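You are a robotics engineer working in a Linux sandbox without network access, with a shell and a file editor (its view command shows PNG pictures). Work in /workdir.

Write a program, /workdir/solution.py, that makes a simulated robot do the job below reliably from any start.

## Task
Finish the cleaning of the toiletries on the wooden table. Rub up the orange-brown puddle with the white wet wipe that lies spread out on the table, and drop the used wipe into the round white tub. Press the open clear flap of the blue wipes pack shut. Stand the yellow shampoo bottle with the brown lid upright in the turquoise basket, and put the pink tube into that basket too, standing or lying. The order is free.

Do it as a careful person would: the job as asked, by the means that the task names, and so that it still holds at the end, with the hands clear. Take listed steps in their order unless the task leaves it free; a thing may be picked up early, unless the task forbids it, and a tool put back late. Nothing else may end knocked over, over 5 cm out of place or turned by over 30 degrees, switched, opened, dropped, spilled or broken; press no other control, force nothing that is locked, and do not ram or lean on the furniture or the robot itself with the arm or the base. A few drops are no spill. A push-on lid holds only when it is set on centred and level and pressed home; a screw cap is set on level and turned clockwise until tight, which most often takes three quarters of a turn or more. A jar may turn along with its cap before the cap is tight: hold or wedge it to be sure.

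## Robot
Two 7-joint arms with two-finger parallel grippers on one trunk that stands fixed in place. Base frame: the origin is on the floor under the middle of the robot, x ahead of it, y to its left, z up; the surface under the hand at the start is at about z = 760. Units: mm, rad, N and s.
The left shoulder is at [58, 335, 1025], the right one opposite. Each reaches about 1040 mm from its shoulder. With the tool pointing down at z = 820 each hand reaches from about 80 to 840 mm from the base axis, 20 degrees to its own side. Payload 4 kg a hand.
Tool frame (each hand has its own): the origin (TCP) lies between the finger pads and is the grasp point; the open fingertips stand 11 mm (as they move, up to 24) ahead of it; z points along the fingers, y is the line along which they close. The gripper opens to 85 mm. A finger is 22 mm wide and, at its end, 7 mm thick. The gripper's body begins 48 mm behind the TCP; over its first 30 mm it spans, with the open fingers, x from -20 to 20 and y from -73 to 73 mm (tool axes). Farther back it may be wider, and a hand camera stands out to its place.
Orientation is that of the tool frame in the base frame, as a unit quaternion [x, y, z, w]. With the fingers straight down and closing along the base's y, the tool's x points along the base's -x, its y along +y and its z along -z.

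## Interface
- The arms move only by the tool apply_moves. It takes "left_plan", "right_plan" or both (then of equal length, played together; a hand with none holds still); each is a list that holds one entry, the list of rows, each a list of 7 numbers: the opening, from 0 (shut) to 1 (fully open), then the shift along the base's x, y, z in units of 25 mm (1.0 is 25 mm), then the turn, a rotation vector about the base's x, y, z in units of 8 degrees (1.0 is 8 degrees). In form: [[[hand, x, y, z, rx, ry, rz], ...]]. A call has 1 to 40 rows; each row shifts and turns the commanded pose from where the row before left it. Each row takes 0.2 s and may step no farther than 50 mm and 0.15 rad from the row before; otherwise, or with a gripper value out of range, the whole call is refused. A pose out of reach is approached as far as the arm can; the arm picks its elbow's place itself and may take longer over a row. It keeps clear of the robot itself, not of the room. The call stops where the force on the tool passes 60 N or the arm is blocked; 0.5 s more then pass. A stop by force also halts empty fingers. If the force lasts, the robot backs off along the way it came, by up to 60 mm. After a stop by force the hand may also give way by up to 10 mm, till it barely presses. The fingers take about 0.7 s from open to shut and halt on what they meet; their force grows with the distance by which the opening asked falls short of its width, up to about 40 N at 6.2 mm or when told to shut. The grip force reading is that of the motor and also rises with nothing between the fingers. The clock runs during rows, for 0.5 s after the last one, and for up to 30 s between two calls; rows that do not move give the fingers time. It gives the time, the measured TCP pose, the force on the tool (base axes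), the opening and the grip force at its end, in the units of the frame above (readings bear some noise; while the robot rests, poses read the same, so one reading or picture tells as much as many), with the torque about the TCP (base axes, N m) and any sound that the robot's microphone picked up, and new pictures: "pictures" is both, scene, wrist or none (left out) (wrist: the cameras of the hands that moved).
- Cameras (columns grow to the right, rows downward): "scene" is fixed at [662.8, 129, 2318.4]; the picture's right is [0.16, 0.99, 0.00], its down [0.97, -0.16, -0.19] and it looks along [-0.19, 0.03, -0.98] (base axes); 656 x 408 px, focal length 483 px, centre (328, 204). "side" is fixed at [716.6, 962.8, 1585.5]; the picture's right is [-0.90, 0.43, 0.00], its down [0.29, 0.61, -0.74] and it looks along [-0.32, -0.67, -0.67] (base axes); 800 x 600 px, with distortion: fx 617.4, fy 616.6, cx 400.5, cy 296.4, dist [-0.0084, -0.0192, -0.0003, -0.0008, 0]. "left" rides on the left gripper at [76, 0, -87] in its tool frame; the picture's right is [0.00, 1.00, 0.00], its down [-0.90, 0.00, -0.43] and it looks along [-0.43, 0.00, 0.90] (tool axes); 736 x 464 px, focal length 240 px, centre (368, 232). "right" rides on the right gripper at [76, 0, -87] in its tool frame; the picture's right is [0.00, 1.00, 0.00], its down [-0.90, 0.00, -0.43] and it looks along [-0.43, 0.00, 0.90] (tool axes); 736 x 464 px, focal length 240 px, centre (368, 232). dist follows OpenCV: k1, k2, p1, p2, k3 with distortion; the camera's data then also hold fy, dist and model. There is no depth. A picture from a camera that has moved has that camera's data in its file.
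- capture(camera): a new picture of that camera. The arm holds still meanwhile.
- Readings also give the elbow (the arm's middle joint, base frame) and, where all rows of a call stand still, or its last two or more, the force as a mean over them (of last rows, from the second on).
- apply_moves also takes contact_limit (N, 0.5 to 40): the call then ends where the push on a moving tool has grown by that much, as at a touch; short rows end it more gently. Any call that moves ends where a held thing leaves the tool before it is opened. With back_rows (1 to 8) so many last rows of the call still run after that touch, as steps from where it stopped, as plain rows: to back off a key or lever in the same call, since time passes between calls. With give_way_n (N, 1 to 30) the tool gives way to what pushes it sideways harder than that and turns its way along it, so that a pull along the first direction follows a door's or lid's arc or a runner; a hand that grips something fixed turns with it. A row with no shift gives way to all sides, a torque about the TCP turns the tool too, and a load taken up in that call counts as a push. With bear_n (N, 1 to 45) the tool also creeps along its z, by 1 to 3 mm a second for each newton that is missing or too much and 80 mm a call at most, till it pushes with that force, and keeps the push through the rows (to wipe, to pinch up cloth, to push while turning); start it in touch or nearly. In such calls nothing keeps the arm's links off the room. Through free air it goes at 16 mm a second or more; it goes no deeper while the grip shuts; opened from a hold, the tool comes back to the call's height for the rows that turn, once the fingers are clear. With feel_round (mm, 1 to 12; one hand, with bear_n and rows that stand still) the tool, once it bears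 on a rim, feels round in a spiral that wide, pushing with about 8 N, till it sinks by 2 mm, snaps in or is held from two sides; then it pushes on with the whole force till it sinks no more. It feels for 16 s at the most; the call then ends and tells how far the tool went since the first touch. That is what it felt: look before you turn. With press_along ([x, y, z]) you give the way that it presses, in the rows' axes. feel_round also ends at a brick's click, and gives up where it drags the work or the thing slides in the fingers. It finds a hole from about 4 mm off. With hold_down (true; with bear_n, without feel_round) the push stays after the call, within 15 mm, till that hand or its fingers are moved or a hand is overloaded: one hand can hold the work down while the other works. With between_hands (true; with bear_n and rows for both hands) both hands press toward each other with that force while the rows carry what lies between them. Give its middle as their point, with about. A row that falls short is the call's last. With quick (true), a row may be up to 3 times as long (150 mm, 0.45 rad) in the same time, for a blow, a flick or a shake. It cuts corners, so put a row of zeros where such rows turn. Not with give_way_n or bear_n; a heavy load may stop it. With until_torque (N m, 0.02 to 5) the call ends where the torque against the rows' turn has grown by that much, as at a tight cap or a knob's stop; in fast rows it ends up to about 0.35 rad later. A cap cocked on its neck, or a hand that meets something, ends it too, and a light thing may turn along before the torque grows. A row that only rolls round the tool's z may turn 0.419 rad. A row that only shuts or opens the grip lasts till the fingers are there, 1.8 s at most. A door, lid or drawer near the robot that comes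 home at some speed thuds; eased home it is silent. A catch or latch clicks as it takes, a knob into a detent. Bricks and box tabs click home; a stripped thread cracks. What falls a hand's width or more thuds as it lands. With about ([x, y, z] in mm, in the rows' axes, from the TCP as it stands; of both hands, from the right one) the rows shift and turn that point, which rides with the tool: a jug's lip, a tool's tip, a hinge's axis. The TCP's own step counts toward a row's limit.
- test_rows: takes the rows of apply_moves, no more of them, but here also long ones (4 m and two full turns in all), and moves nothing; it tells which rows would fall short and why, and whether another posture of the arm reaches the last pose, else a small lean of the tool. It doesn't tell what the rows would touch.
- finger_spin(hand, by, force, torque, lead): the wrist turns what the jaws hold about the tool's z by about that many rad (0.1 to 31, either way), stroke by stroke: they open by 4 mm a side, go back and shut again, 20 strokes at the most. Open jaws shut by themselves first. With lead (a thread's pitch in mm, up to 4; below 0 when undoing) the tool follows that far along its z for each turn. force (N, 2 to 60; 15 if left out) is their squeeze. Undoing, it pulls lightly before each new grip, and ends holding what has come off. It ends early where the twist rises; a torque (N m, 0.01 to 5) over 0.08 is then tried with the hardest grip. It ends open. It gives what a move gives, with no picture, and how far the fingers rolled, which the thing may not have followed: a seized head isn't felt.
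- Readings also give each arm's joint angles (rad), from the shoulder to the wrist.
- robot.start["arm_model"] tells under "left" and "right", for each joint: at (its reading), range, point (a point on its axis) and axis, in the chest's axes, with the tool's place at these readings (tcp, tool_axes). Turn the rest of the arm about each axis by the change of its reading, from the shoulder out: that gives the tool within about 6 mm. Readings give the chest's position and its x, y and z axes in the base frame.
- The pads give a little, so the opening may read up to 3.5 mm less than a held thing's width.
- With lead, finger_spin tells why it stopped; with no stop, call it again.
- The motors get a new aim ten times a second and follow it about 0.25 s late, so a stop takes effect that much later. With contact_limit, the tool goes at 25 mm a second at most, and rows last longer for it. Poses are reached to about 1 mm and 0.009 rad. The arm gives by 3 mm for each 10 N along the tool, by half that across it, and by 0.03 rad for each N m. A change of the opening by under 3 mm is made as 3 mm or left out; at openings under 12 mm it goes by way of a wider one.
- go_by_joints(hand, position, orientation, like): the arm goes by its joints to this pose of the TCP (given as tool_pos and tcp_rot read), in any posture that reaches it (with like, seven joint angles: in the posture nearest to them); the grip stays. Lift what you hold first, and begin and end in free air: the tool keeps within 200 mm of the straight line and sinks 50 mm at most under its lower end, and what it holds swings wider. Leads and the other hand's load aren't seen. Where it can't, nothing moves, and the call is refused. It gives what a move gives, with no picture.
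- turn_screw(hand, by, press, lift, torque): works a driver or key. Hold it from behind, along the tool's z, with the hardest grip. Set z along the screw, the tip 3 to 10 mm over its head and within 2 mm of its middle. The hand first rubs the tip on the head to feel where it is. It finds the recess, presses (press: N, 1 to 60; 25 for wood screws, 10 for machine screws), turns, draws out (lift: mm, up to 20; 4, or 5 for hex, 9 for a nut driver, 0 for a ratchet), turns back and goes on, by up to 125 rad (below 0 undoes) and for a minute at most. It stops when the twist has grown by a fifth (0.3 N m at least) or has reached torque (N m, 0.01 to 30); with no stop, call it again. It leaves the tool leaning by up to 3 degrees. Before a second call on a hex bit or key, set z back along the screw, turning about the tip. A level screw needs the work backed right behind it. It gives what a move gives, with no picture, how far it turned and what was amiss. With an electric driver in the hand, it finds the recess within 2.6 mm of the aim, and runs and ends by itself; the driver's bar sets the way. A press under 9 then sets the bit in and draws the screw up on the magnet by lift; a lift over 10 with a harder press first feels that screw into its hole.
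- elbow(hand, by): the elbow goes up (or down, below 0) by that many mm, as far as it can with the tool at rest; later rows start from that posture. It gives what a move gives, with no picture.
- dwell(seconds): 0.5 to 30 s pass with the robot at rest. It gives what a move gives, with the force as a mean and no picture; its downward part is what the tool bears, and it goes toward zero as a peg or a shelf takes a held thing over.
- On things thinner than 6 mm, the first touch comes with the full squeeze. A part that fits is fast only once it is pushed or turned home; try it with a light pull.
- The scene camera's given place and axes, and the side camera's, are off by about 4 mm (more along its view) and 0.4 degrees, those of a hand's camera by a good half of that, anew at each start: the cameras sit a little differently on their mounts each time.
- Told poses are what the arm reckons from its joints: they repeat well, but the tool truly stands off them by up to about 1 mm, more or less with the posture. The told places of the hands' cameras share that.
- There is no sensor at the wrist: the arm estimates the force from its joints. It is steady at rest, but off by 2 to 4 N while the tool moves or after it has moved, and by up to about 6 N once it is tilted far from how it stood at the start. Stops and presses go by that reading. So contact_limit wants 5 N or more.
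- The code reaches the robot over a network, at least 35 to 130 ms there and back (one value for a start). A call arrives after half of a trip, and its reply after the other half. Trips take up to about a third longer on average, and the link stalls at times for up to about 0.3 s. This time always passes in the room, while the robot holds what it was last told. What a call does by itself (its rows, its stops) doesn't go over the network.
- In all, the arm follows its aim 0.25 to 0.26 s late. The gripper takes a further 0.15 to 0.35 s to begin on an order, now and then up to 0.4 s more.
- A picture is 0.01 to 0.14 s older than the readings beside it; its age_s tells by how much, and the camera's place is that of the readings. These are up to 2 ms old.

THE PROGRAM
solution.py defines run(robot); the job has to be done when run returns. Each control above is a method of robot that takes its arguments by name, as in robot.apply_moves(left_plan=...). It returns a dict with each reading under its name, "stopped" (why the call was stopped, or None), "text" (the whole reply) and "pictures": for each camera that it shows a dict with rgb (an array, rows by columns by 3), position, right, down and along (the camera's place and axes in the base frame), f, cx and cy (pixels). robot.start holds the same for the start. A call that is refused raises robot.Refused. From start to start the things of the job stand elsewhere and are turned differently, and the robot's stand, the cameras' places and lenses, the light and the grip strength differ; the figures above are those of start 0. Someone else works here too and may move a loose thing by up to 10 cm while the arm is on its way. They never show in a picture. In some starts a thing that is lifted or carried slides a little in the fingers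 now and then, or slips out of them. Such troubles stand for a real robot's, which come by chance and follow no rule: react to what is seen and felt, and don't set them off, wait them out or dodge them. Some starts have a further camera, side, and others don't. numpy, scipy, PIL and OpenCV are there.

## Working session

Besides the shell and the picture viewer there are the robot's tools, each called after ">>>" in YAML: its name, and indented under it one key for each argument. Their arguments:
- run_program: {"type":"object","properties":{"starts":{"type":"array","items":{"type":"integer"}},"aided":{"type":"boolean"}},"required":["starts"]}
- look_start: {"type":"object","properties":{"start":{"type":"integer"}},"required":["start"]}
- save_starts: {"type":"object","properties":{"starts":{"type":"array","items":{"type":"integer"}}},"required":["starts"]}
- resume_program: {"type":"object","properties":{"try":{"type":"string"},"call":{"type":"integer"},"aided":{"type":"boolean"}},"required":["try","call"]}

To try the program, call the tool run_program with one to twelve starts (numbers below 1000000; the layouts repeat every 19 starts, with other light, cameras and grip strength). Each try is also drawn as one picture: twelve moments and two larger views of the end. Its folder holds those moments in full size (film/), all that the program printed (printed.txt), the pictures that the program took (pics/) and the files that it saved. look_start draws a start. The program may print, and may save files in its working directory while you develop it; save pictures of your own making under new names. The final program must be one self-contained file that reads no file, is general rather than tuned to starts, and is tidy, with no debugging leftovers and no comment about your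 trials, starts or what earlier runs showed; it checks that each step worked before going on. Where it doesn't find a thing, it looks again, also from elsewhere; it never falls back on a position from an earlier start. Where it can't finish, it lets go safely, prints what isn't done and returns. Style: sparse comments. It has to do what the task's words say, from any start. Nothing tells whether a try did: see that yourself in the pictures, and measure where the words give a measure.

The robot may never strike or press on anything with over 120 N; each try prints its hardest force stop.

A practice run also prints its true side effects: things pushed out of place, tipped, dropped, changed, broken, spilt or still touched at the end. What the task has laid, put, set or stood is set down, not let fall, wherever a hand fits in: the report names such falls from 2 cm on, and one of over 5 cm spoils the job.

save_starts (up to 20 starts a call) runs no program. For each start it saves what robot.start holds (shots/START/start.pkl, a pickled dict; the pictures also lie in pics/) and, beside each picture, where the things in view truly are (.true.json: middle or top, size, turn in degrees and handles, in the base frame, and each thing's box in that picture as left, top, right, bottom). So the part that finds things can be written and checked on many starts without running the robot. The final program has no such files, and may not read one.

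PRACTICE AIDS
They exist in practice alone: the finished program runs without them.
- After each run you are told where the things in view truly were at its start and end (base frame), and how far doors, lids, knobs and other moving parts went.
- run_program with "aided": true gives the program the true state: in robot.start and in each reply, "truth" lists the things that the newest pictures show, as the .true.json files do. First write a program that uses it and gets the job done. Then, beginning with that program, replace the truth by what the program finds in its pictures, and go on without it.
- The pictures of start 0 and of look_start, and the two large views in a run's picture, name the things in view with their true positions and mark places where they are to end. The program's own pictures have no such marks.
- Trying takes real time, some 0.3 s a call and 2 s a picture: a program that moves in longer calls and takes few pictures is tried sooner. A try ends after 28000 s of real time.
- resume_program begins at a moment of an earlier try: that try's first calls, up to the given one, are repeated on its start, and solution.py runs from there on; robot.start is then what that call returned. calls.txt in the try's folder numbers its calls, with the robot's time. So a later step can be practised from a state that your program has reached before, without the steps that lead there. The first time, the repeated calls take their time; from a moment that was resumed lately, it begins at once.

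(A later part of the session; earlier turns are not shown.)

```bash
cd /workdir && ls && wc -l src/*.py && cat src/a_head.py src/b_see.py
```

```text
__pycache__
dev
log.txt
pics
runs
shots
solution.py
src
start0
  174 src/a_head.py
  302 src/b_see.py
  139 src/c_arm.py
  163 src/d_plan.py
  124 src/e_cell.py
  257 src/f_steps.py
 1159 total
"""Tidy the toiletries: tube and shampoo into the basket, flap shut, puddle wiped, wipe binned."""
from dataclasses import dataclass
from functools import partial

import cv2
import numpy as np
from scipy import ndimage, optimize
from scipy.spatial import ConvexHull, cKDTree
from scipy.spatial.transform import Rotation

TABLE = 760.0
UP = np.array([0.0, 0.0, 1.0])
DOWNWARD = np.diag([1.0, -1.0, -1.0])
SIDE = {"left": 1, "right": -1}
FULL_OPENING = 85.0
WRIST_LENGTH, FOREARM, UPPER_ARM = 309.5, 314.4, 420.8


# ---------------------------------------------------------------- geometry

def spin(axis, degrees):
    return Rotation.from_rotvec(np.radians(degrees) * np.asarray(axis, float)).as_matrix()


def heading(vector):
    return np.degrees(np.arctan2(vector[1], vector[0]))


def wrap(degrees):
    return (degrees + 180) % 360 - 180


def unit(vector):
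    return vector / np.linalg.norm(vector)


def grid(xs, ys, zs, step):
    return np.stack(np.meshgrid(*(np.arange(*span, step, dtype=float) for span in (xs, ys, zs)), indexing="ij"), -1)


BALL = np.array([unit(ray) for ray in grid((-1, 2), (-1, 2), (-1, 2), 1).reshape(-1, 3) if ray.any()]) * 1.08


@dataclass
class Pose:
    p: np.ndarray
    R: np.ndarray

    def __matmul__(self, other):
        return Pose(self.p + self.R @ other.p, self.R @ other.R)

    def inverse(self):
        return Pose(-self.R.T @ self.p, self.R.T)

    def apply(self, points):
        return np.asarray(points, float) @ self.R.T + self.p

    def shifted(self, by):
        return Pose(self.p + by, self.R)

    def backed(self, distance):
        return self.shifted(-distance * self.R[:, 2])

    def at_height(self, z):
        return self.shifted((z - self.p[2]) * UP)


def standing(x, y, yaw, z=TABLE):
    return Pose(np.array([x, y, z], float), spin(UP, yaw))


def tool_pose(point, azimuth, tilt=0.0):
    """Fingers down, camera toward the azimuth, fingertips leaning that way by the tilt."""
    return Pose(np.array(point, float), spin(UP, azimuth) @ spin([0, -1, 0], tilt) @ DOWNWARD)


def twist(R):
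    """The azimuth of a tool orientation."""
    return np.degrees(np.arctan2(R[1, 0] + R[0, 1], R[0, 0] - R[1, 1]))


def lean(R):
    """What is left of a tool orientation without its azimuth, as a rotation vector."""
    return Rotation.from_matrix(spin(UP, -twist(R)) @ R @ DOWNWARD).as_rotvec()


def angle_between(a, b):
    return np.degrees(np.arccos(np.clip((np.trace(a.T @ b) - 1) / 2, -1, 1)))


class Shape:
    """A body lofted through rounded sections (height, half width, half depth), foot at the origin."""

    def __init__(self, sections, squareness):
        self.sections = np.array(sections, float)
        self.squareness = squareness
        self.height = self.sections[-1, 0]
        self.outline = np.vstack([self.ring(z, 28) for z in self.sections[:, 0]])
        self.hull = self.outline[ConvexHull(self.outline).vertices]
        self.middle = np.array([0, 0, self.height / 2])
        count = int(1.6 * self.sections[:, 1:].sum(1).max())
        self.skin = np.vstack([self.ring(z, count) for z in np.linspace(0, self.height, int(self.height / 4))])

    def half_size(self, z):
        return np.array([np.interp(z, self.sections[:, 0], self.sections[:, k]) for k in (1, 2)])

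    def ring(self, z, count):
        angle = np.linspace(0, 2 * np.pi, count, endpoint=False)
        ray = np.column_stack([np.cos(angle), np.sin(angle)])
        ray /= np.linalg.norm(ray, self.squareness, axis=1, keepdims=True)
        return np.column_stack([ray * self.half_size(z), np.full(count, z)])


SHAPES = {
    "bottle": Shape([(0, 30, 15.5), (4, 33, 17.5), (100, 34.5, 18), (139, 32, 17), (168, 27.5, 15.5)], 2.7),
    "tube": Shape([(0, 15, 15), (22, 17, 17), (70, 26.5, 17), (103, 29.5, 12), (123, 22, 7), (135, 7, 2)], 2.0),
    "lotion": Shape([(0, 31, 18), (120, 34, 20), (140, 31, 19), (150, 17, 17), (181, 17, 17)], 3.0),
    "basket": Shape([(0, 107, 68), (70, 122, 83), (72, 131, 92), (80, 131, 92)], 9.0),
    "tub": Shape([(0, 50, 50), (105, 65.5, 65.5)], 2.0),
    "pack": Shape([(0, 120, 52), (18, 136, 63), (36, 85, 48)], 9.0),
}
LID_FROM = 139
LYING = {"bottle": 90, "tube": 93}
HINGE, TAB = np.array([0, -28, 37.0]), 65
OPEN_FLAP = grid((-48, 49), (0, 70), (0, 1), 6).reshape(-1, 3) @ spin([1, 0, 0], 120).T
BASKET_FLOOR = 4.0
BASKET_INSIDE = Shape([(0, 103, 64), (80, 120, 81)], 9.0)


def tip_length(opening):
    """How far the fingertips stand ahead of the TCP."""
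    return np.sqrt(57.15 ** 2 - (opening / 2 - 4.9) ** 2) - 32.6


def hand_spheres(opening):
    """The gripper, its camera and the wrist as rows of x, y, z, radius in the tool frame."""
    tip, half = tip_length(opening), opening / 2
    knuckle, elbow = np.array([half + 20, tip - 50]), np.array([57, -60 - 0.26 * opening])
    finger = [(x, half + 4, tip - 4, 4) for x in (-7, 0, 7)]
    finger += [(x, half + 6.5, tip - back, 6.5) for x in (-5, 5) for back in (12, 21, 30, 38)]
    finger += [(x, half + 8, tip - 46, 9) for x in (-9, 9)]
    finger += [(x, half / 2 + 8, tip - 66, 9) for x in (-10, 10)]
    finger += [(x, *(knuckle + k * (elbow - knuckle)), 10) for x in (-6, 6) for k in (0, 0.33, 0.67, 1)]
    finger += [(0, 6, -67, 20), (0, 22, -82, 22), (62, 24, -160, 24), (-42, 6, -92, 17)]
    finger = np.array(finger, float)
    body = [(80, 0, -96, 21), (55, 0, -115, 14), (62, 0, -160, 24), (0, 0, -125, 44)]
    body += [(0, 0, -back, 48) for back in range(160, 320, 30)]
    return np.vstack([finger, finger * [1, -1, 1, 1], body])


class Room:
    """Clearance from a cloud of surface points and from the table top."""
    FAR = 40.0

    def __init__(self, clouds):
        self.tree = cKDTree(np.vstack(clouds))

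    def gap(self, poses, spheres, floor=None):
        points = np.vstack([pose.apply(spheres[:, :3]) for pose in poses])
        radii = np.tile(spheres[:, 3], len(poses))
        distance = self.tree.query(points, distance_upper_bound=self.FAR + radii.max())[0]
        if floor is not None:
            distance = np.minimum(distance, points[:, 2] - floor)
        return min(self.FAR, (distance - radii).min())


def as_spheres(points):
    return np.column_stack([points, np.zeros(len(points))])


def line(start, end, spacing=12.0):
    count = 1 + int(np.ceil(np.linalg.norm(end.p - start.p) / spacing))
    return [start.shifted(k * (end.p - start.p)) for k in np.linspace(0, 1, count)]



# ---------------------------------------------------------------- seeing

WOOD = np.array([130, 95, 53], np.float32) / 255
COLOURS = {  # hue, saturation and value, once a picture is balanced on the table's wood
    "wood": ((22, 39), (0.40, 2.00), (0.15, 2.00)),
    "yellow": ((39, 78), (0.48, 2.00), (0.10, 2.00)),
    "brown": ((15, 34), (0.35, 0.72), (0.12, 0.40)),
    "pink": ((-15, 22), (0.17, 0.60), (0.16, 2.00)),
    "purple": ((-85, -20), (0.30, 2.00), (0.06, 2.00)),
    "turquoise": ((165, 198), (0.33, 2.00), (0.13, 2.00)),
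    "blue": ((198, 240), (0.25, 2.00), (0.20, 2.00)),
    "pale": ((-99, 299), (-1.0, 0.27), (0.20, 2.00)),
    "white": ((-99, 299), (-1.0, 0.20), (0.52, 2.00)),
    "dark": ((-99, 299), (-1.0, 2.00), (-1.0, 0.14)),
}


def to_hsv(rgb):
    hsv = cv2.cvtColor(rgb.astype(np.float32), cv2.COLOR_RGB2HSV)
    hsv[..., 0] = (hsv[..., 0] + 95) % 360 - 95
    hsv[..., 1] *= np.maximum(1, hsv[..., 2] / 0.55)  # glare adds white but leaves the chroma
    return hsv


class View:
    """A picture with its camera, its colours balanced and the robot's own body marked."""

    def __init__(self, picture, body, wood=None):
        self.camera = picture
        self.position = np.array(picture["position"], float)
        self.axes = np.array([picture[k] for k in ("right", "down", "along")], float)
        self.focal = np.array([picture["f"], picture.get("fy", picture["f"])], float)
        self.centre = np.array([picture["cx"], picture["cy"]], float) - 0.5
        rgb = np.asarray(picture["rgb"], np.uint8)[..., :3]
        if picture.get("dist") is not None:
            matrix = np.array([[self.focal[0], 0, self.centre[0]], [0, self.focal[1], self.centre[1]], [0, 0, 1]])
            rgb = cv2.undistort(rgb, matrix, np.array(picture["dist"], float))
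        self.rgb = cv2.GaussianBlur(rgb.astype(np.float32) / 255, (0, 0), 0.8)
        self.wood = self.wood_colour() if wood is None else wood
        self.rgb *= WOOD / self.wood
        self.hsv = to_hsv(self.rgb)
        self.memory = {}
        self.hidden = self.colour("dark") > 0.5
        self.hidden |= self.covered(*(ball[:3] + ball[3] * BALL for ball in body if self.depth(ball[:3]) > ball[3] + 8))
        self.on_table = np.ones_like(self.hidden)

    def mark_table(self, extent):
        self.on_table = self.covered(table_cells(*extent, 10).reshape(-1, 3))

    def depth(self, points):
        return (points - self.position) @ self.axes[2]

    def project(self, points):
        local = (points - self.position) @ self.axes.T
        return local[..., :2] / np.maximum(local[..., 2:], 5) * self.focal + self.centre

    def silhouette(self, points):
        return cv2.convexHull(self.project(points).astype(np.float32))[:, 0]

    def sample(self, image, points, outside=0.0):
        pixels = self.project(points)
        return ndimage.map_coordinates(image.astype(np.float32), [pixels[..., 1], pixels[..., 0]], order=1, cval=outside)

    def wood_colour(self):
        points = grid((250, 900), (-450, 650), (TABLE, TABLE + 1), 8).reshape(-1, 1, 3)
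        rgb = np.stack([self.sample(self.rgb[..., k], points) for k in range(3)], -1)
        hue, saturation, value = to_hsv(rgb)[:, 0].T
        return np.median(rgb[(abs(hue - 33) < 17) & (saturation > 0.3) & (value > 0.15), 0], 0)

    def colour(self, name):
        """How well each pixel fits a colour, from 0 to 1."""
        if name not in self.memory:
            low, high = np.array(COLOURS[name], np.float32).T
            margin = np.minimum(self.hsv - low, high - self.hsv) / np.float32([4, 0.08, 0.05])
            self.memory[name] = np.clip(0.5 + margin.min(2), 0, 1)
        return self.memory[name]

    def evidence(self, colour):
        """Per pixel, from -1 (surely something else) through 0 (cannot tell) to 1 (a thing of this colour)."""
        if (colour, "evidence") not in self.memory:
            good = self.colour(colour)
            if colour in ("pale", "white", "brown"):
                good = good * ~self.hidden
            else:
                good = cv2.morphologyEx(good, cv2.MORPH_CLOSE, cv2.getStructuringElement(cv2.MORPH_ELLIPSE, (5, 5)))
                good = np.maximum(good, ndimage.binary_erosion(ndimage.binary_fill_holes(good > 0.5)))
            if colour in ("pale", "white"):
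                good = good * self.on_table
            against = (0.4 + 0.6 * self.colour("wood")) * (1 - np.maximum(good, self.colour(colour))) * ~self.hidden
            self.memory[colour, "evidence"] = (good - against).astype(np.float32)
        return self.memory[colour, "evidence"]

    def total(self, colour, points):
        """The evidence for a colour summed over the silhouette of the points, and the area that is in view."""
        if (colour, "sums") not in self.memory:
            layers = np.dstack([self.evidence(colour), ~self.hidden | (self.evidence(colour) > 0)])
            self.memory[colour, "sums"] = np.pad(layers.cumsum(1), ((0, 1), (1, 1), (0, 0)), "edge")
        sums, (height, width) = self.memory[colour, "sums"], self.hidden.shape
        outline = self.silhouette(points)
        outline = np.roll(outline, -outline[:, 1].argmin(), 0)
        lowest = outline[:, 1].argmax()
        top, bottom = max(outline[0, 1], 0), min(outline[lowest, 1], height - 1)
        if bottom <= top or self.depth(points).min() < 5:
            return np.zeros(2)
        rows = top + (np.arange(48) + 0.5) * (bottom - top) / 48
        sides = outline[:lowest + 1], np.vstack([outline[:1], outline[:lowest - 1:-1]])
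        columns = np.sort(np.clip([np.interp(rows, *side.T[::-1]) + 0.5 for side in sides], 0, width), 0)
        r, c = rows.astype(int), columns.astype(int)
        down, across = (rows - r)[:, None], (columns - c)[..., None]
        values = sum(share * ((1 - across) * sums[row, c] + across * sums[row, c + 1])
                     for row, share in ((r, 1 - down), (r + 1, down)))
        return (values[1] - values[0]).mean(0) * (bottom - top)

    def covered(self, *bodies, grow=0):
        """The pixels within the silhouettes of these convex bodies."""
        mask = np.zeros(self.hidden.shape, np.uint8)
        for points in bodies:
            if self.depth(points).max() > 5:
                cv2.fillConvexPoly(mask, np.int32(np.round(self.silhouette(points[self.depth(points) > 5]))), 1)
        return cv2.dilate(mask, np.ones((2 * grow + 1,) * 2)) > 0


def table_cells(xs, ys, step):
    return grid(xs, ys, (TABLE, TABLE + 1), step)[:, :, 0]


def agreed(views, colour, cells, known=()):
    """How well each cell fits a colour, over the views in which nothing known hides it."""
    fits, shown = 0, 0
    for view in views:
        clear = ~(view.hidden | view.covered(*known, grow=1))
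        fits += view.sample(view.colour(colour) * clear, cells)
        shown += view.sample(clear, cells)
    return fits / np.maximum(shown, 1)


def largest_patch(mask):
    labels, count = ndimage.label(mask)
    return labels == 1 + np.bincount(labels.ravel())[1:].argmax() if count else mask


def find_table(views):
    """The table top as its lowest and highest x and y."""
    cells = table_cells((100, 1200), (-800, 1100), 4)
    top = largest_patch(agreed(views, "wood", cells) > 0.45)
    extent = []
    for axis in (0, 1):
        along = np.ma.masked_array(cells[..., axis], ~top)
        extent.append((np.percentile(along.min(axis).compressed(), 40), np.percentile(along.max(axis).compressed(), 60)))
    return np.array(extent)


LOOKS = {"bottle": "yellow", "tube": "pink", "lotion": "purple", "basket": "turquoise", "tub": "pale", "pack": "blue"}
BODY = Shape([s for s in SHAPES["bottle"].sections if s[0] <= LID_FROM], SHAPES["bottle"].squareness).hull
LID = Shape([s for s in SHAPES["bottle"].sections if s[0] >= LID_FROM], SHAPES["bottle"].squareness).hull


def support(name, pose, views):
    """How many pixels speak for a thing being at this pose, and how many could."""
    whole = pose.apply(SHAPES[name].hull)
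    if name != "bottle":
        return sum(view.total(LOOKS[name], whole) for view in views)
    lid, total = pose.apply(LID), 0
    for view in views:
        if (view.position - pose.p) @ pose.R[:, 2] > LID_FROM:
            total += view.total("yellow", whole) - view.total("yellow", lid)
        else:
            total += view.total("yellow", pose.apply(BODY))
        total += 0.3 * view.total("brown", lid)
    return total


def fit(name, pose, views, shifts, turns, pivot=None, reach=6.0, stiffness=0.0):
    """Shift and turn a pose along the given axes till it fits the views best."""
    pivot = pose.apply(SHAPES[name].middle) if pivot is None else pivot

    def moved(values):
        R = Rotation.from_rotvec(np.radians(values[len(shifts):] @ turns)).as_matrix()
        return Pose(pivot + R @ (pose.p - pivot) + values[:len(shifts)] @ shifts, R @ pose.R)

    count = len(shifts) + len(turns)
    best = optimize.minimize(
        lambda values: stiffness * np.abs(values).sum() - support(name, moved(values), views)[0], np.zeros(count),
        method="Nelder-Mead", options=dict(initial_simplex=reach * np.eye(count + 1, count, -1), xatol=0.25, fatol=np.inf))
    return moved(best.x)


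def stances(name, middle, floor):
    """The ways in which a thing can rest with its middle over a point."""
    shape = SHAPES[name]
    turns = [spin(UP, yaw) for yaw in range(0, 1 if name == "tub" else 180, 30)]
    if name in ("bottle", "tube"):
        turns += [spin(UP, yaw) @ spin([1, 0, 0], LYING[name]) for yaw in range(0, 360, 20)]
    for R in turns:
        offset = R @ shape.middle
        yield Pose(np.array([*(middle[:2] - offset[:2]), floor - (shape.hull @ R[2]).min()]), R)


def likely_places(name, views, near, count):
    xs, ys = ((180, 1020), (-640, 920)) if near is None else ((near[0] - 160, near[0] + 160), (near[1] - 160, near[1] + 160))
    tops = {"bottle": (LID_FROM, 35), "tube": (125, 35)}.get(name, (SHAPES[name].height,))
    places = []
    for top in tops:
        cells = grid(xs, ys, (TABLE + 12, TABLE + top), 10)
        votes = sum(view.sample(view.evidence(LOOKS[name]), cells) for view in views).mean(2)
        votes = ndimage.gaussian_filter(np.maximum(votes, 0), SHAPES[name].sections[:, 2].max() / 14)
        peaks = np.argwhere((votes == ndimage.maximum_filter(votes, 7)) & (votes > 0.4 * votes.max()) & (votes > 0.05))
        places += [cells[i, j, 0] for i, j in sorted(peaks, key=lambda peak: -votes[tuple(peak)])[:count]]
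    return places


def locate(name, views, near=None, floor=lambda point: TABLE):
    """The resting pose of a thing that fits the views best, and the share of its pixels that bear it out."""
    plane = np.eye(3)[:2], np.eye(3)[2:]
    guesses = [pose for place in likely_places(name, views, near, 3) for pose in stances(name, place, floor(place))]
    guesses.sort(key=lambda pose: -support(name, pose, views)[0])
    upright = [pose for pose in guesses if pose.R[2, 2] > 0.9]
    lying = [pose for pose in guesses if pose.R[2, 2] <= 0.9]
    fits = [fit(name, pose, views, *plane, reach=12) for pose in upright[:3] + lying[:3]]
    if not fits:
        return None, 0.0
    pose = fit(name, max(fits, key=lambda pose: support(name, pose, views)[0]), views, *plane, reach=4)
    return pose, trust(name, pose, views)


def trust(name, pose, views):
    score, area = support(name, pose, views)
    return score / (area + 60)


def find_clutter(views, extent, known):
    """Surface points of whatever else stands on the table, and of the wall behind it."""
    cells = grid(*(extent + [15, -15]), (TABLE + 8, TABLE + 200), 5)
    probes = cells[:, :, :16:2]
    bare, filled = 0, 0
    for view in views:
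        wood = view.colour("wood") > 0.5
        telling = ~(view.hidden | view.covered(*known, grow=2))
        bare += view.sample(ndimage.binary_erosion(wood) & telling, probes)
        filled += view.sample(~wood & telling, probes)
    layers = np.cumprod((bare < 0.5) & (filled > 1.5), axis=2).sum(2)
    layers = ndimage.grey_dilation(ndimage.grey_opening(layers, 2), 3)
    heights = np.select([layers == probes.shape[2], layers >= 3], [np.inf, 10 * layers], 0)
    solid = cells[..., 2] - TABLE <= heights[..., None]
    wall = grid(extent[0, 1] + [3, 4], extent[1], (TABLE, TABLE + 600), 8)
    return np.vstack([cells[solid & ~ndimage.binary_erosion(solid)], wall.reshape(-1, 3)])


def find_wipe(views, extent, known):
    """The points of the table that the wipe covers."""
    cells = table_cells(*extent, 3)
    white = ndimage.binary_opening(agreed(views, "white", cells + UP, known) > 0.55, iterations=2)
    patch = cells[largest_patch(white)]
    return patch if len(patch) * 9 > 900 else None


def stain_map(views, cells, known):
    """How much more orange than the wood around it each cell is."""
    total, shown = 0, 0
    for view in views:
        red, green, blue = np.log(view.rgb + 0.02).transpose(2, 0, 1)
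        matt = blue - green < np.log(WOOD[2] / WOOD[1]) + 0.16
        bare = (view.colour("wood") > 0.5) & matt & ~(view.hidden | view.covered(*known, grow=3))
        weight = view.sample(ndimage.binary_erosion(bare), cells)
        if weight.sum() > 100:
            orange = view.sample(1.08 * red - 1.2 * green + 0.2 * blue, cells)
            orange = np.where(weight > 0.5, orange - np.median(orange[weight > 0.5]), 0)
            around = (cv2.medianBlur(np.uint8(np.clip(128 + 600 * orange, 0, 255)), 61) - 128.0) / 600
            weight *= view.focal[0] / np.linalg.norm(cells - view.position, axis=2) / 0.4
            total, shown = total + weight * (orange - around), shown + weight
    return ndimage.gaussian_filter(total / np.maximum(shown, 1) * np.ones(cells.shape[:2]), 1)


def find_puddle(views, extent, known):
    """The points of the table that the puddle covers."""
    cells = table_cells(*extent, 3)
    stain = stain_map(views, cells, known)
    broad = ndimage.grey_opening(stain, 7)
    if broad.max() < 0.045:
        return None
    labels = ndimage.label(ndimage.binary_opening(stain > 0.45 * broad.max(), iterations=2))[0]
    return cells[labels == labels.flat[broad.argmax()]]


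def face_pack(pose, views):
    """The pack's pose with x toward its light end, which puts the hinge on the right."""
    ends = [pose.apply(grid((x - 20, x + 20), (-30, 30), (28, 29), 5).reshape(-1, 3)) for x in (85, -85)]
    depth = [np.mean([view.sample(view.hsv[..., 1], end, np.nan) for view in views], 1) for end in ends]
    return pose if np.nansum(depth[0] - depth[1]) < 0 else Pose(pose.p, pose.R @ spin(UP, 180))


def flap_angle(pack, views):
    """How far the flap stands open, going by where its white tab is."""
    angles = np.arange(0, 176, 5)
    scores = []
    for angle in angles:
        tab, *beside = (pack.apply(HINGE + grid((x - 6, x + 7), (TAB - 3, TAB + 4), (0, 1), 3).reshape(-1, 3)
                                   @ spin([1, 0, 0], angle).T) for x in (0, -27, 27))
        scores.append(agreed(views, "pale", tab).mean() - agreed(views, "pale", np.vstack(beside)).mean())
    return angles[np.argmax(scores)]
```

```bash
cd /workdir && cat src/c_arm.py src/d_plan.py
```

```text
# ---------------------------------------------------------------- the arms

class Trouble(Exception):
    """A step did not go as planned; it is tried again after a new look."""


class Arm:
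    def __init__(self, robot, state, name):
        self.robot, self.state, self.name = robot, state, name
        self.side = SIDE[name]
        self.shoulder = np.add(state["chest position"], state["arm_model"][name]["point"][1])
        self.asked = FULL_OPENING
        self.missed = []

    def reading(self, what):
        return self.state[f"{self.name}_{what}"]

    @property
    def pose(self):
        return Pose(np.array(self.reading("tool_pos"), float), Rotation.from_quat(self.reading("tcp_rot")).as_matrix())

    def spheres(self):
        """The whole arm as rows of x, y, z, radius in the base frame."""
        hand = hand_spheres(min(FULL_OPENING, self.reading("opening")))
        joints = np.array([self.shoulder, self.reading("elbow"), self.pose.backed(WRIST_LENGTH).p])
        links = np.vstack([np.linspace(a, b, 12) for a, b in zip(joints, joints[1:])])
        return np.vstack([np.column_stack([self.pose.apply(hand[:, :3]), hand[:, 3]]),
                          np.column_stack([links, np.full(len(links), 66)])])

    def azimuth(self, pose, roll=0.0):
        """The tool's azimuth, unwrapped so that the last joint stays within its range."""
        centre = heading(pose.backed(WRIST_LENGTH).p - self.shoulder) + roll
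        return centre + wrap(twist(pose.R) - centre)

    def strain(self, pose):
        """Zero for an easy pose, one and more where the arm cannot be counted on to reach it."""
        reach = pose.backed(WRIST_LENGTH).p - self.shoulder
        span = np.linalg.norm(reach)
        if not 270 < span < UPPER_ARM + FOREARM - 8:
            return 9.0
        along = reach / span
        dip = np.arccos((span ** 2 + FOREARM ** 2 - UPPER_ARM ** 2) / (2 * span * FOREARM))
        forearm = np.cos(dip) * along - np.sin(dip) * unit(UP - along[2] * along)
        bend = np.arccos(forearm @ pose.R[:, 2])
        roll = abs(wrap(twist(pose.R) - heading(reach)))
        return max(0.0, (span - 670) / 55, (330 - span) / 60, (0.5 - bend) / 0.8, (bend - 1.6) / 0.4, (roll - 100) / 55)

    def distrust(self, pose):
        """A cost for poses like those that this arm has failed to reach."""
        return sum(2 * np.exp(-(angle_between(pose.R, miss.R) / 25) ** 2 - (np.linalg.norm(pose.p - miss.p) / 200) ** 2)
                   for miss in self.missed)

    def path(self, goals, step=40.0, turn=0.13, start=None):
        """Poses, one per row, through the goals."""
        if start is None:
            here = self.pose
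            azimuth = self.azimuth(here, -self.side * np.degrees(self.reading("joint angles")[6]))
        else:
            here, azimuth = start, self.azimuth(start)
        poses = [here]
        for goal in goals:
            first, last, goal_azimuth = lean(here.R), lean(goal.R), self.azimuth(goal)
            angle = np.hypot(np.radians(goal_azimuth - azimuth), np.linalg.norm(last - first))
            count = max(1, int(np.ceil(max(np.linalg.norm(goal.p - here.p) / step, angle / turn))))
            for k in np.linspace(0, 1, count + 1)[1:]:
                leaning = Rotation.from_rotvec(first + k * (last - first)).as_matrix()
                R = spin(UP, azimuth + k * (goal_azimuth - azimuth)) @ leaning @ DOWNWARD
                poses.append(Pose(here.p + k * (goal.p - here.p), R))
            here, azimuth = goal, goal_azimuth
        return poses

    def rows(self, poses):
        rows = []
        for a, b in zip(poses, poses[1:]):
            turn = np.degrees(Rotation.from_matrix(b.R @ a.R.T).as_rotvec())
            rows.append([self.asked / FULL_OPENING, *((b.p - a.p) / 25).tolist(), *(turn / 8).tolist()])
        return rows

    def still(self, count):
        return [[self.asked / FULL_OPENING] + [0.0] * 6 for _ in range(count)]

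    def play(self, rows, **options):
        for first in range(0, len(rows), 40):
            reply = self.robot.apply_moves(**{f"{self.name}_plan": [rows[first:first + 40]]}, **options)
            self.state.update(reply)
            if reply["stopped"]:
                break
        return reply

    def move(self, *goals, step=40.0, turn=0.13, **options):
        """Go through the goals; returns why the move was stopped, if it was."""
        return self.play(self.rows(self.path(goals, step, turn)), **options)["stopped"]

    def go(self, *goals, step=40.0, turn=0.13, within=3.0):
        """A move through free air that has to arrive."""
        for _ in range(3):
            stopped = self.move(*goals, step=step, turn=turn)
            if stopped:
                raise Trouble(f"the {self.name} arm was stopped: {stopped}")
            goals = goals[-1:]
            if np.linalg.norm(goals[0].p - self.pose.p) < within and angle_between(goals[0].R, self.pose.R) < within * 0.6:
                return
        self.missed.append(goals[0])
        raise Trouble(f"the {self.name} arm did not reach its goal")

    def touch_down(self, expected, beyond):
        """Lower the tool till it touches; a stop well above the expected height is felt for again."""
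        for _ in range(3):
            before = self.pose.p[2]
            stopped = self.move(expected.shifted(-beyond * UP), step=4, contact_limit=6)
            if not stopped or self.pose.p[2] < expected.p[2] + 4 or before - self.pose.p[2] < 4:
                break
        return bool(stopped)

    def heard_click(self):
        return any("heard" in line and "click" in line for line in self.state["text"].splitlines())

    def grip(self, opening):
        self.asked = float(np.clip(opening, 0, FULL_OPENING))
        self.play(self.still(1))

    def lift_elbow(self):
        reach = self.pose.backed(WRIST_LENGTH).p - self.shoulder
        span = np.linalg.norm(reach)
        rise = np.arccos(np.clip((span ** 2 + UPPER_ARM ** 2 - FOREARM ** 2) / (2 * span * UPPER_ARM), -1, 1))
        highest = self.shoulder[2] + UPPER_ARM * np.sin(rise + np.arcsin(reach[2] / span))
        if highest - self.reading("elbow")[2] > 15:
            self.state.update(self.robot.elbow(hand=self.name, by=float(highest - self.reading("elbow")[2] - 3)))

    def swing_to(self, pose):
        """By the joints, into the plain elbow-up posture; for high poses and an empty hand."""
        toward = np.radians(heading(pose.backed(WRIST_LENGTH).p - self.shoulder))
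        roll = np.radians(self.azimuth(pose)) - toward
        like = [-self.side * toward, 0.3, 0.0, 1.7, 0.0, 0.9, -self.side * roll]
        self.state.update(self.robot.go_by_joints(
            hand=self.name, position=pose.p.tolist(), orientation=Rotation.from_matrix(pose.R).as_quat().tolist(),
            like=[float(angle) for angle in like]))



# ---------------------------------------------------------------- planning

GRIP_HEIGHTS = {"bottle": (110, 122, 95), "tube": (95, 80, 65)}
GRIP_ASKEW = {"bottle": (0, -12, 12), "tube": (0, -10, 10, -20, 20, -28, 28, -36, 36)}
GRIP_ASKEW_COST = {"bottle": 20, "tube": 50}
HOVER = 75.0
OVER_RIM = 125.0


@dataclass
class Grasp:
    arm: Arm
    approach: Pose  # the tool in the frame of the thing, before the jaws shut
    held: Pose  # the same once the jaws have squared the thing up
    width: float
    opening: float
    cost: float


def crowding(gap, wanted, least):
    return np.inf if gap < least else (max(0.0, wanted - gap) / (wanted - least)) ** 2


def camera_below(tool):
    return max(0.0, -tool.R[2, 0])


def grip_frames(name):
    for askew in GRIP_ASKEW[name]:
        for flat, base in ((True, 90), (True, 270), (False, 0), (False, 180)):
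            if not flat and abs(askew) > 20:
                continue
            for roll in np.arange(-75, 76, 7.5):
                square = spin(UP, base - 90) @ spin([0, 1, 0], roll) @ np.diag([-1.0, 1.0, -1.0])
                turned = spin(UP, askew) @ square
                for rank, height in enumerate(GRIP_HEIGHTS[name]):
                    cost = 0.15 * rank + (0 if flat else 0.8) + abs(askew) / GRIP_ASKEW_COST[name]
                    back = 8 if name == "bottle" else 2
                    held = Pose(height * UP, square if flat else turned)
                    yield Pose(height * UP, turned).backed(back), held.backed(back), cost


def find_grasps(arms, name, pose, room):
    """Clear and reachable grasps of a thing, best first."""
    shape = SHAPES[name]
    itself = Room([pose.apply(shape.skin)])
    found = []
    for approach, held, cost in grip_frames(name):
        tool = pose @ approach
        if tool.R[2, 2] > -0.33 or abs(tool.R[2, 1]) > 0.6 or max(camera_below(tool), camera_below(held)) > 0.65:
            continue
        width = np.ptp(shape.ring(held.p[2], 28) @ held.R[:, 1])
        raised = max(0.0, TABLE + 2 + tip_length(width) * -tool.R[2, 2] + 11 * abs(tool.R[2, 0]) - tool.p[2])
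        tool, approach, held = tool.shifted(raised * UP), *(p.shifted(raised * pose.R[2]) for p in (approach, held))
        strains = [max(arm.strain(p) for p in (tool.backed(HOVER), tool, tool.shifted(OVER_RIM * UP))) for arm in arms]
        if min(strains) >= 1:
            continue
        way_in = line(tool.backed(HOVER), tool)
        near = shape.skin[abs(shape.skin[:, 2] - approach.p[2]) < 25]
        opening = min(FULL_OPENING, np.ptp(near @ approach.R[:, 1]) + 22)
        hand = hand_spheres(opening)
        cost += crowding(itself.gap(way_in, hand), 8, 3)
        if np.isfinite(cost):
            cost += 3 * crowding(room.gap(way_in, hand), 22, 4)
        if np.isfinite(cost) and room.gap([tool], hand_spheres(width), TABLE) > 0.5:
            cost += 0.5 * (1 + tool.R[2, 2]) + 3 * tool.R[2, 1] ** 2 + camera_below(tool) + camera_below(held)
            found += [Grasp(arm, approach, held, width, opening, cost + strain ** 2 + arm.distrust(tool))
                      for arm, strain in zip(arms, strains) if strain < 1]
    return sorted(found, key=lambda grasp: grasp.cost)


def find_place(grasp, name, spots, room, start, limit=np.inf):
    """The best upright pose among the spots (position, cost) for a thing held in this grasp."""
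    shape, arm = SHAPES[name], grasp.arm
    options = []
    for yaw in range(0, 360, 15):
        turned = Pose(np.zeros(3), spin(UP, yaw))
        for position, spot_cost in spots:
            tool = (turned @ grasp.held).shifted(position)
            strain = arm.strain(tool)
            if strain < 1:
                strain = max(strain, arm.strain(tool.backed(HOVER)), arm.strain(tool.shifted(OVER_RIM * UP)))
            if strain < 1:
                swing = abs(arm.azimuth(tool) - arm.azimuth(start))
                options.append((spot_cost + strain ** 2 + swing / 600 + arm.distrust(tool), turned.shifted(position)))
    best = limit, None
    body, hand = as_spheres(shape.outline), hand_spheres(min(grasp.opening, grasp.width + 20))
    for cost, pose in sorted(options, key=lambda option: option[0]):
        if cost >= best[0]:
            break
        tool = pose @ grasp.held
        above = tool.shifted(OVER_RIM * UP)
        cost += 3 * crowding(room.gap(line(pose, pose.shifted(100 * UP), 25), body), 30, 9)
        if cost < best[0]:
            sweep = line(tool, above, 20) + line(tool, tool.backed(HOVER), 20)
            cost += 3 * crowding(room.gap(sweep, hand, TABLE - 10), 24, 6)
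        if cost < best[0] and max(map(arm.strain, arm.path([above], 80, 0.3, start.at_height(above.p[2]))[1:])) < 1.1:
            best = cost, pose
    return best


def plan_transfer(arms, name, pose, spots, room):
    """The grasp of the cheapest pair of a grasp and a place."""
    best, chosen, tried = np.inf, None, 0
    for grasp in find_grasps(arms, name, pose, room):
        tried += chosen is not None
        if grasp.cost >= best or tried > 25:
            break
        cost, place = find_place(grasp, name, spots, room, pose @ grasp.approach, best - grasp.cost)
        if place is not None:
            best, chosen = grasp.cost + cost, grasp
    return chosen


def basket_spots(basket, name):
    """Places on the basket's floor; the tube keeps to an end to leave room for the bottle."""
    spots = []
    for x in (-72, -55, -30, 0, 30, 55, 72):
        for y in (-25, 0, 25):
            cost = abs(y) / 100 + ((72 - abs(x)) / 50 if name == "tube" else 0)
            spots.append((basket.apply([x, y, BASKET_FLOOR]), cost))
    return spots


def best_stance(arms, points, azimuths, room, opening, rise=0.0):
    """The arm and tool orientation that serve all these TCP points with most ease and room."""
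    hand, options = hand_spheres(opening), []
    for azimuth in azimuths:
        for tilt in (0, 15, -15, 30):
            tools = [tool_pose(point, azimuth, tilt) for point in points]
            sweep = [pose for tool in tools for pose in line(tool, tool.shifted(rise * UP), 20)]
            cost = 3 * crowding(room.gap(sweep, hand), 25, 2) + abs(tilt) / 10
            for arm in arms:
                strain = max(map(arm.strain, sweep))
                swing = abs(arm.azimuth(tools[0]) - arm.azimuth(arm.pose)) / 900
                if strain < 1 and np.isfinite(cost):
                    options.append((cost + strain ** 2 + swing + arm.distrust(tools[0]), arm, tools[0].R))
    if not options:
        raise Trouble("no room for the hand")
    return min(options, key=lambda option: option[0])[1:]


def route(arm, goal, room, spheres, margin=25.0):
    """Waypoints to a goal: straight if that is clear, else over the top, as low as is clear."""
    here = arm.pose
    wanted = min(margin, room.gap([here, goal], spheres, TABLE - 25) - 1)
    low = max(here.p[2], goal.p[2])
    choices = [[goal]] + [[here.at_height(z), goal.at_height(z), goal] for z in np.arange(low, low + 260, 15)]
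    best = -np.inf, None
    for waypoints in choices:
        gap = room.gap(arm.path(waypoints, 15, 0.08), spheres, TABLE - 25)
        if len(waypoints) > 1:
            crossing = room.gap(arm.path(waypoints[1:2], 15, 0.08, waypoints[0]), spheres, TABLE - 25)
            gap = min(gap, crossing - (margin - wanted))
        if gap >= wanted:
            return waypoints
        if gap > best[0]:
            best = gap, waypoints
    if best[0] < min(3.0, wanted):
        raise Trouble("no clear way for the hand")
    return best[1]
```

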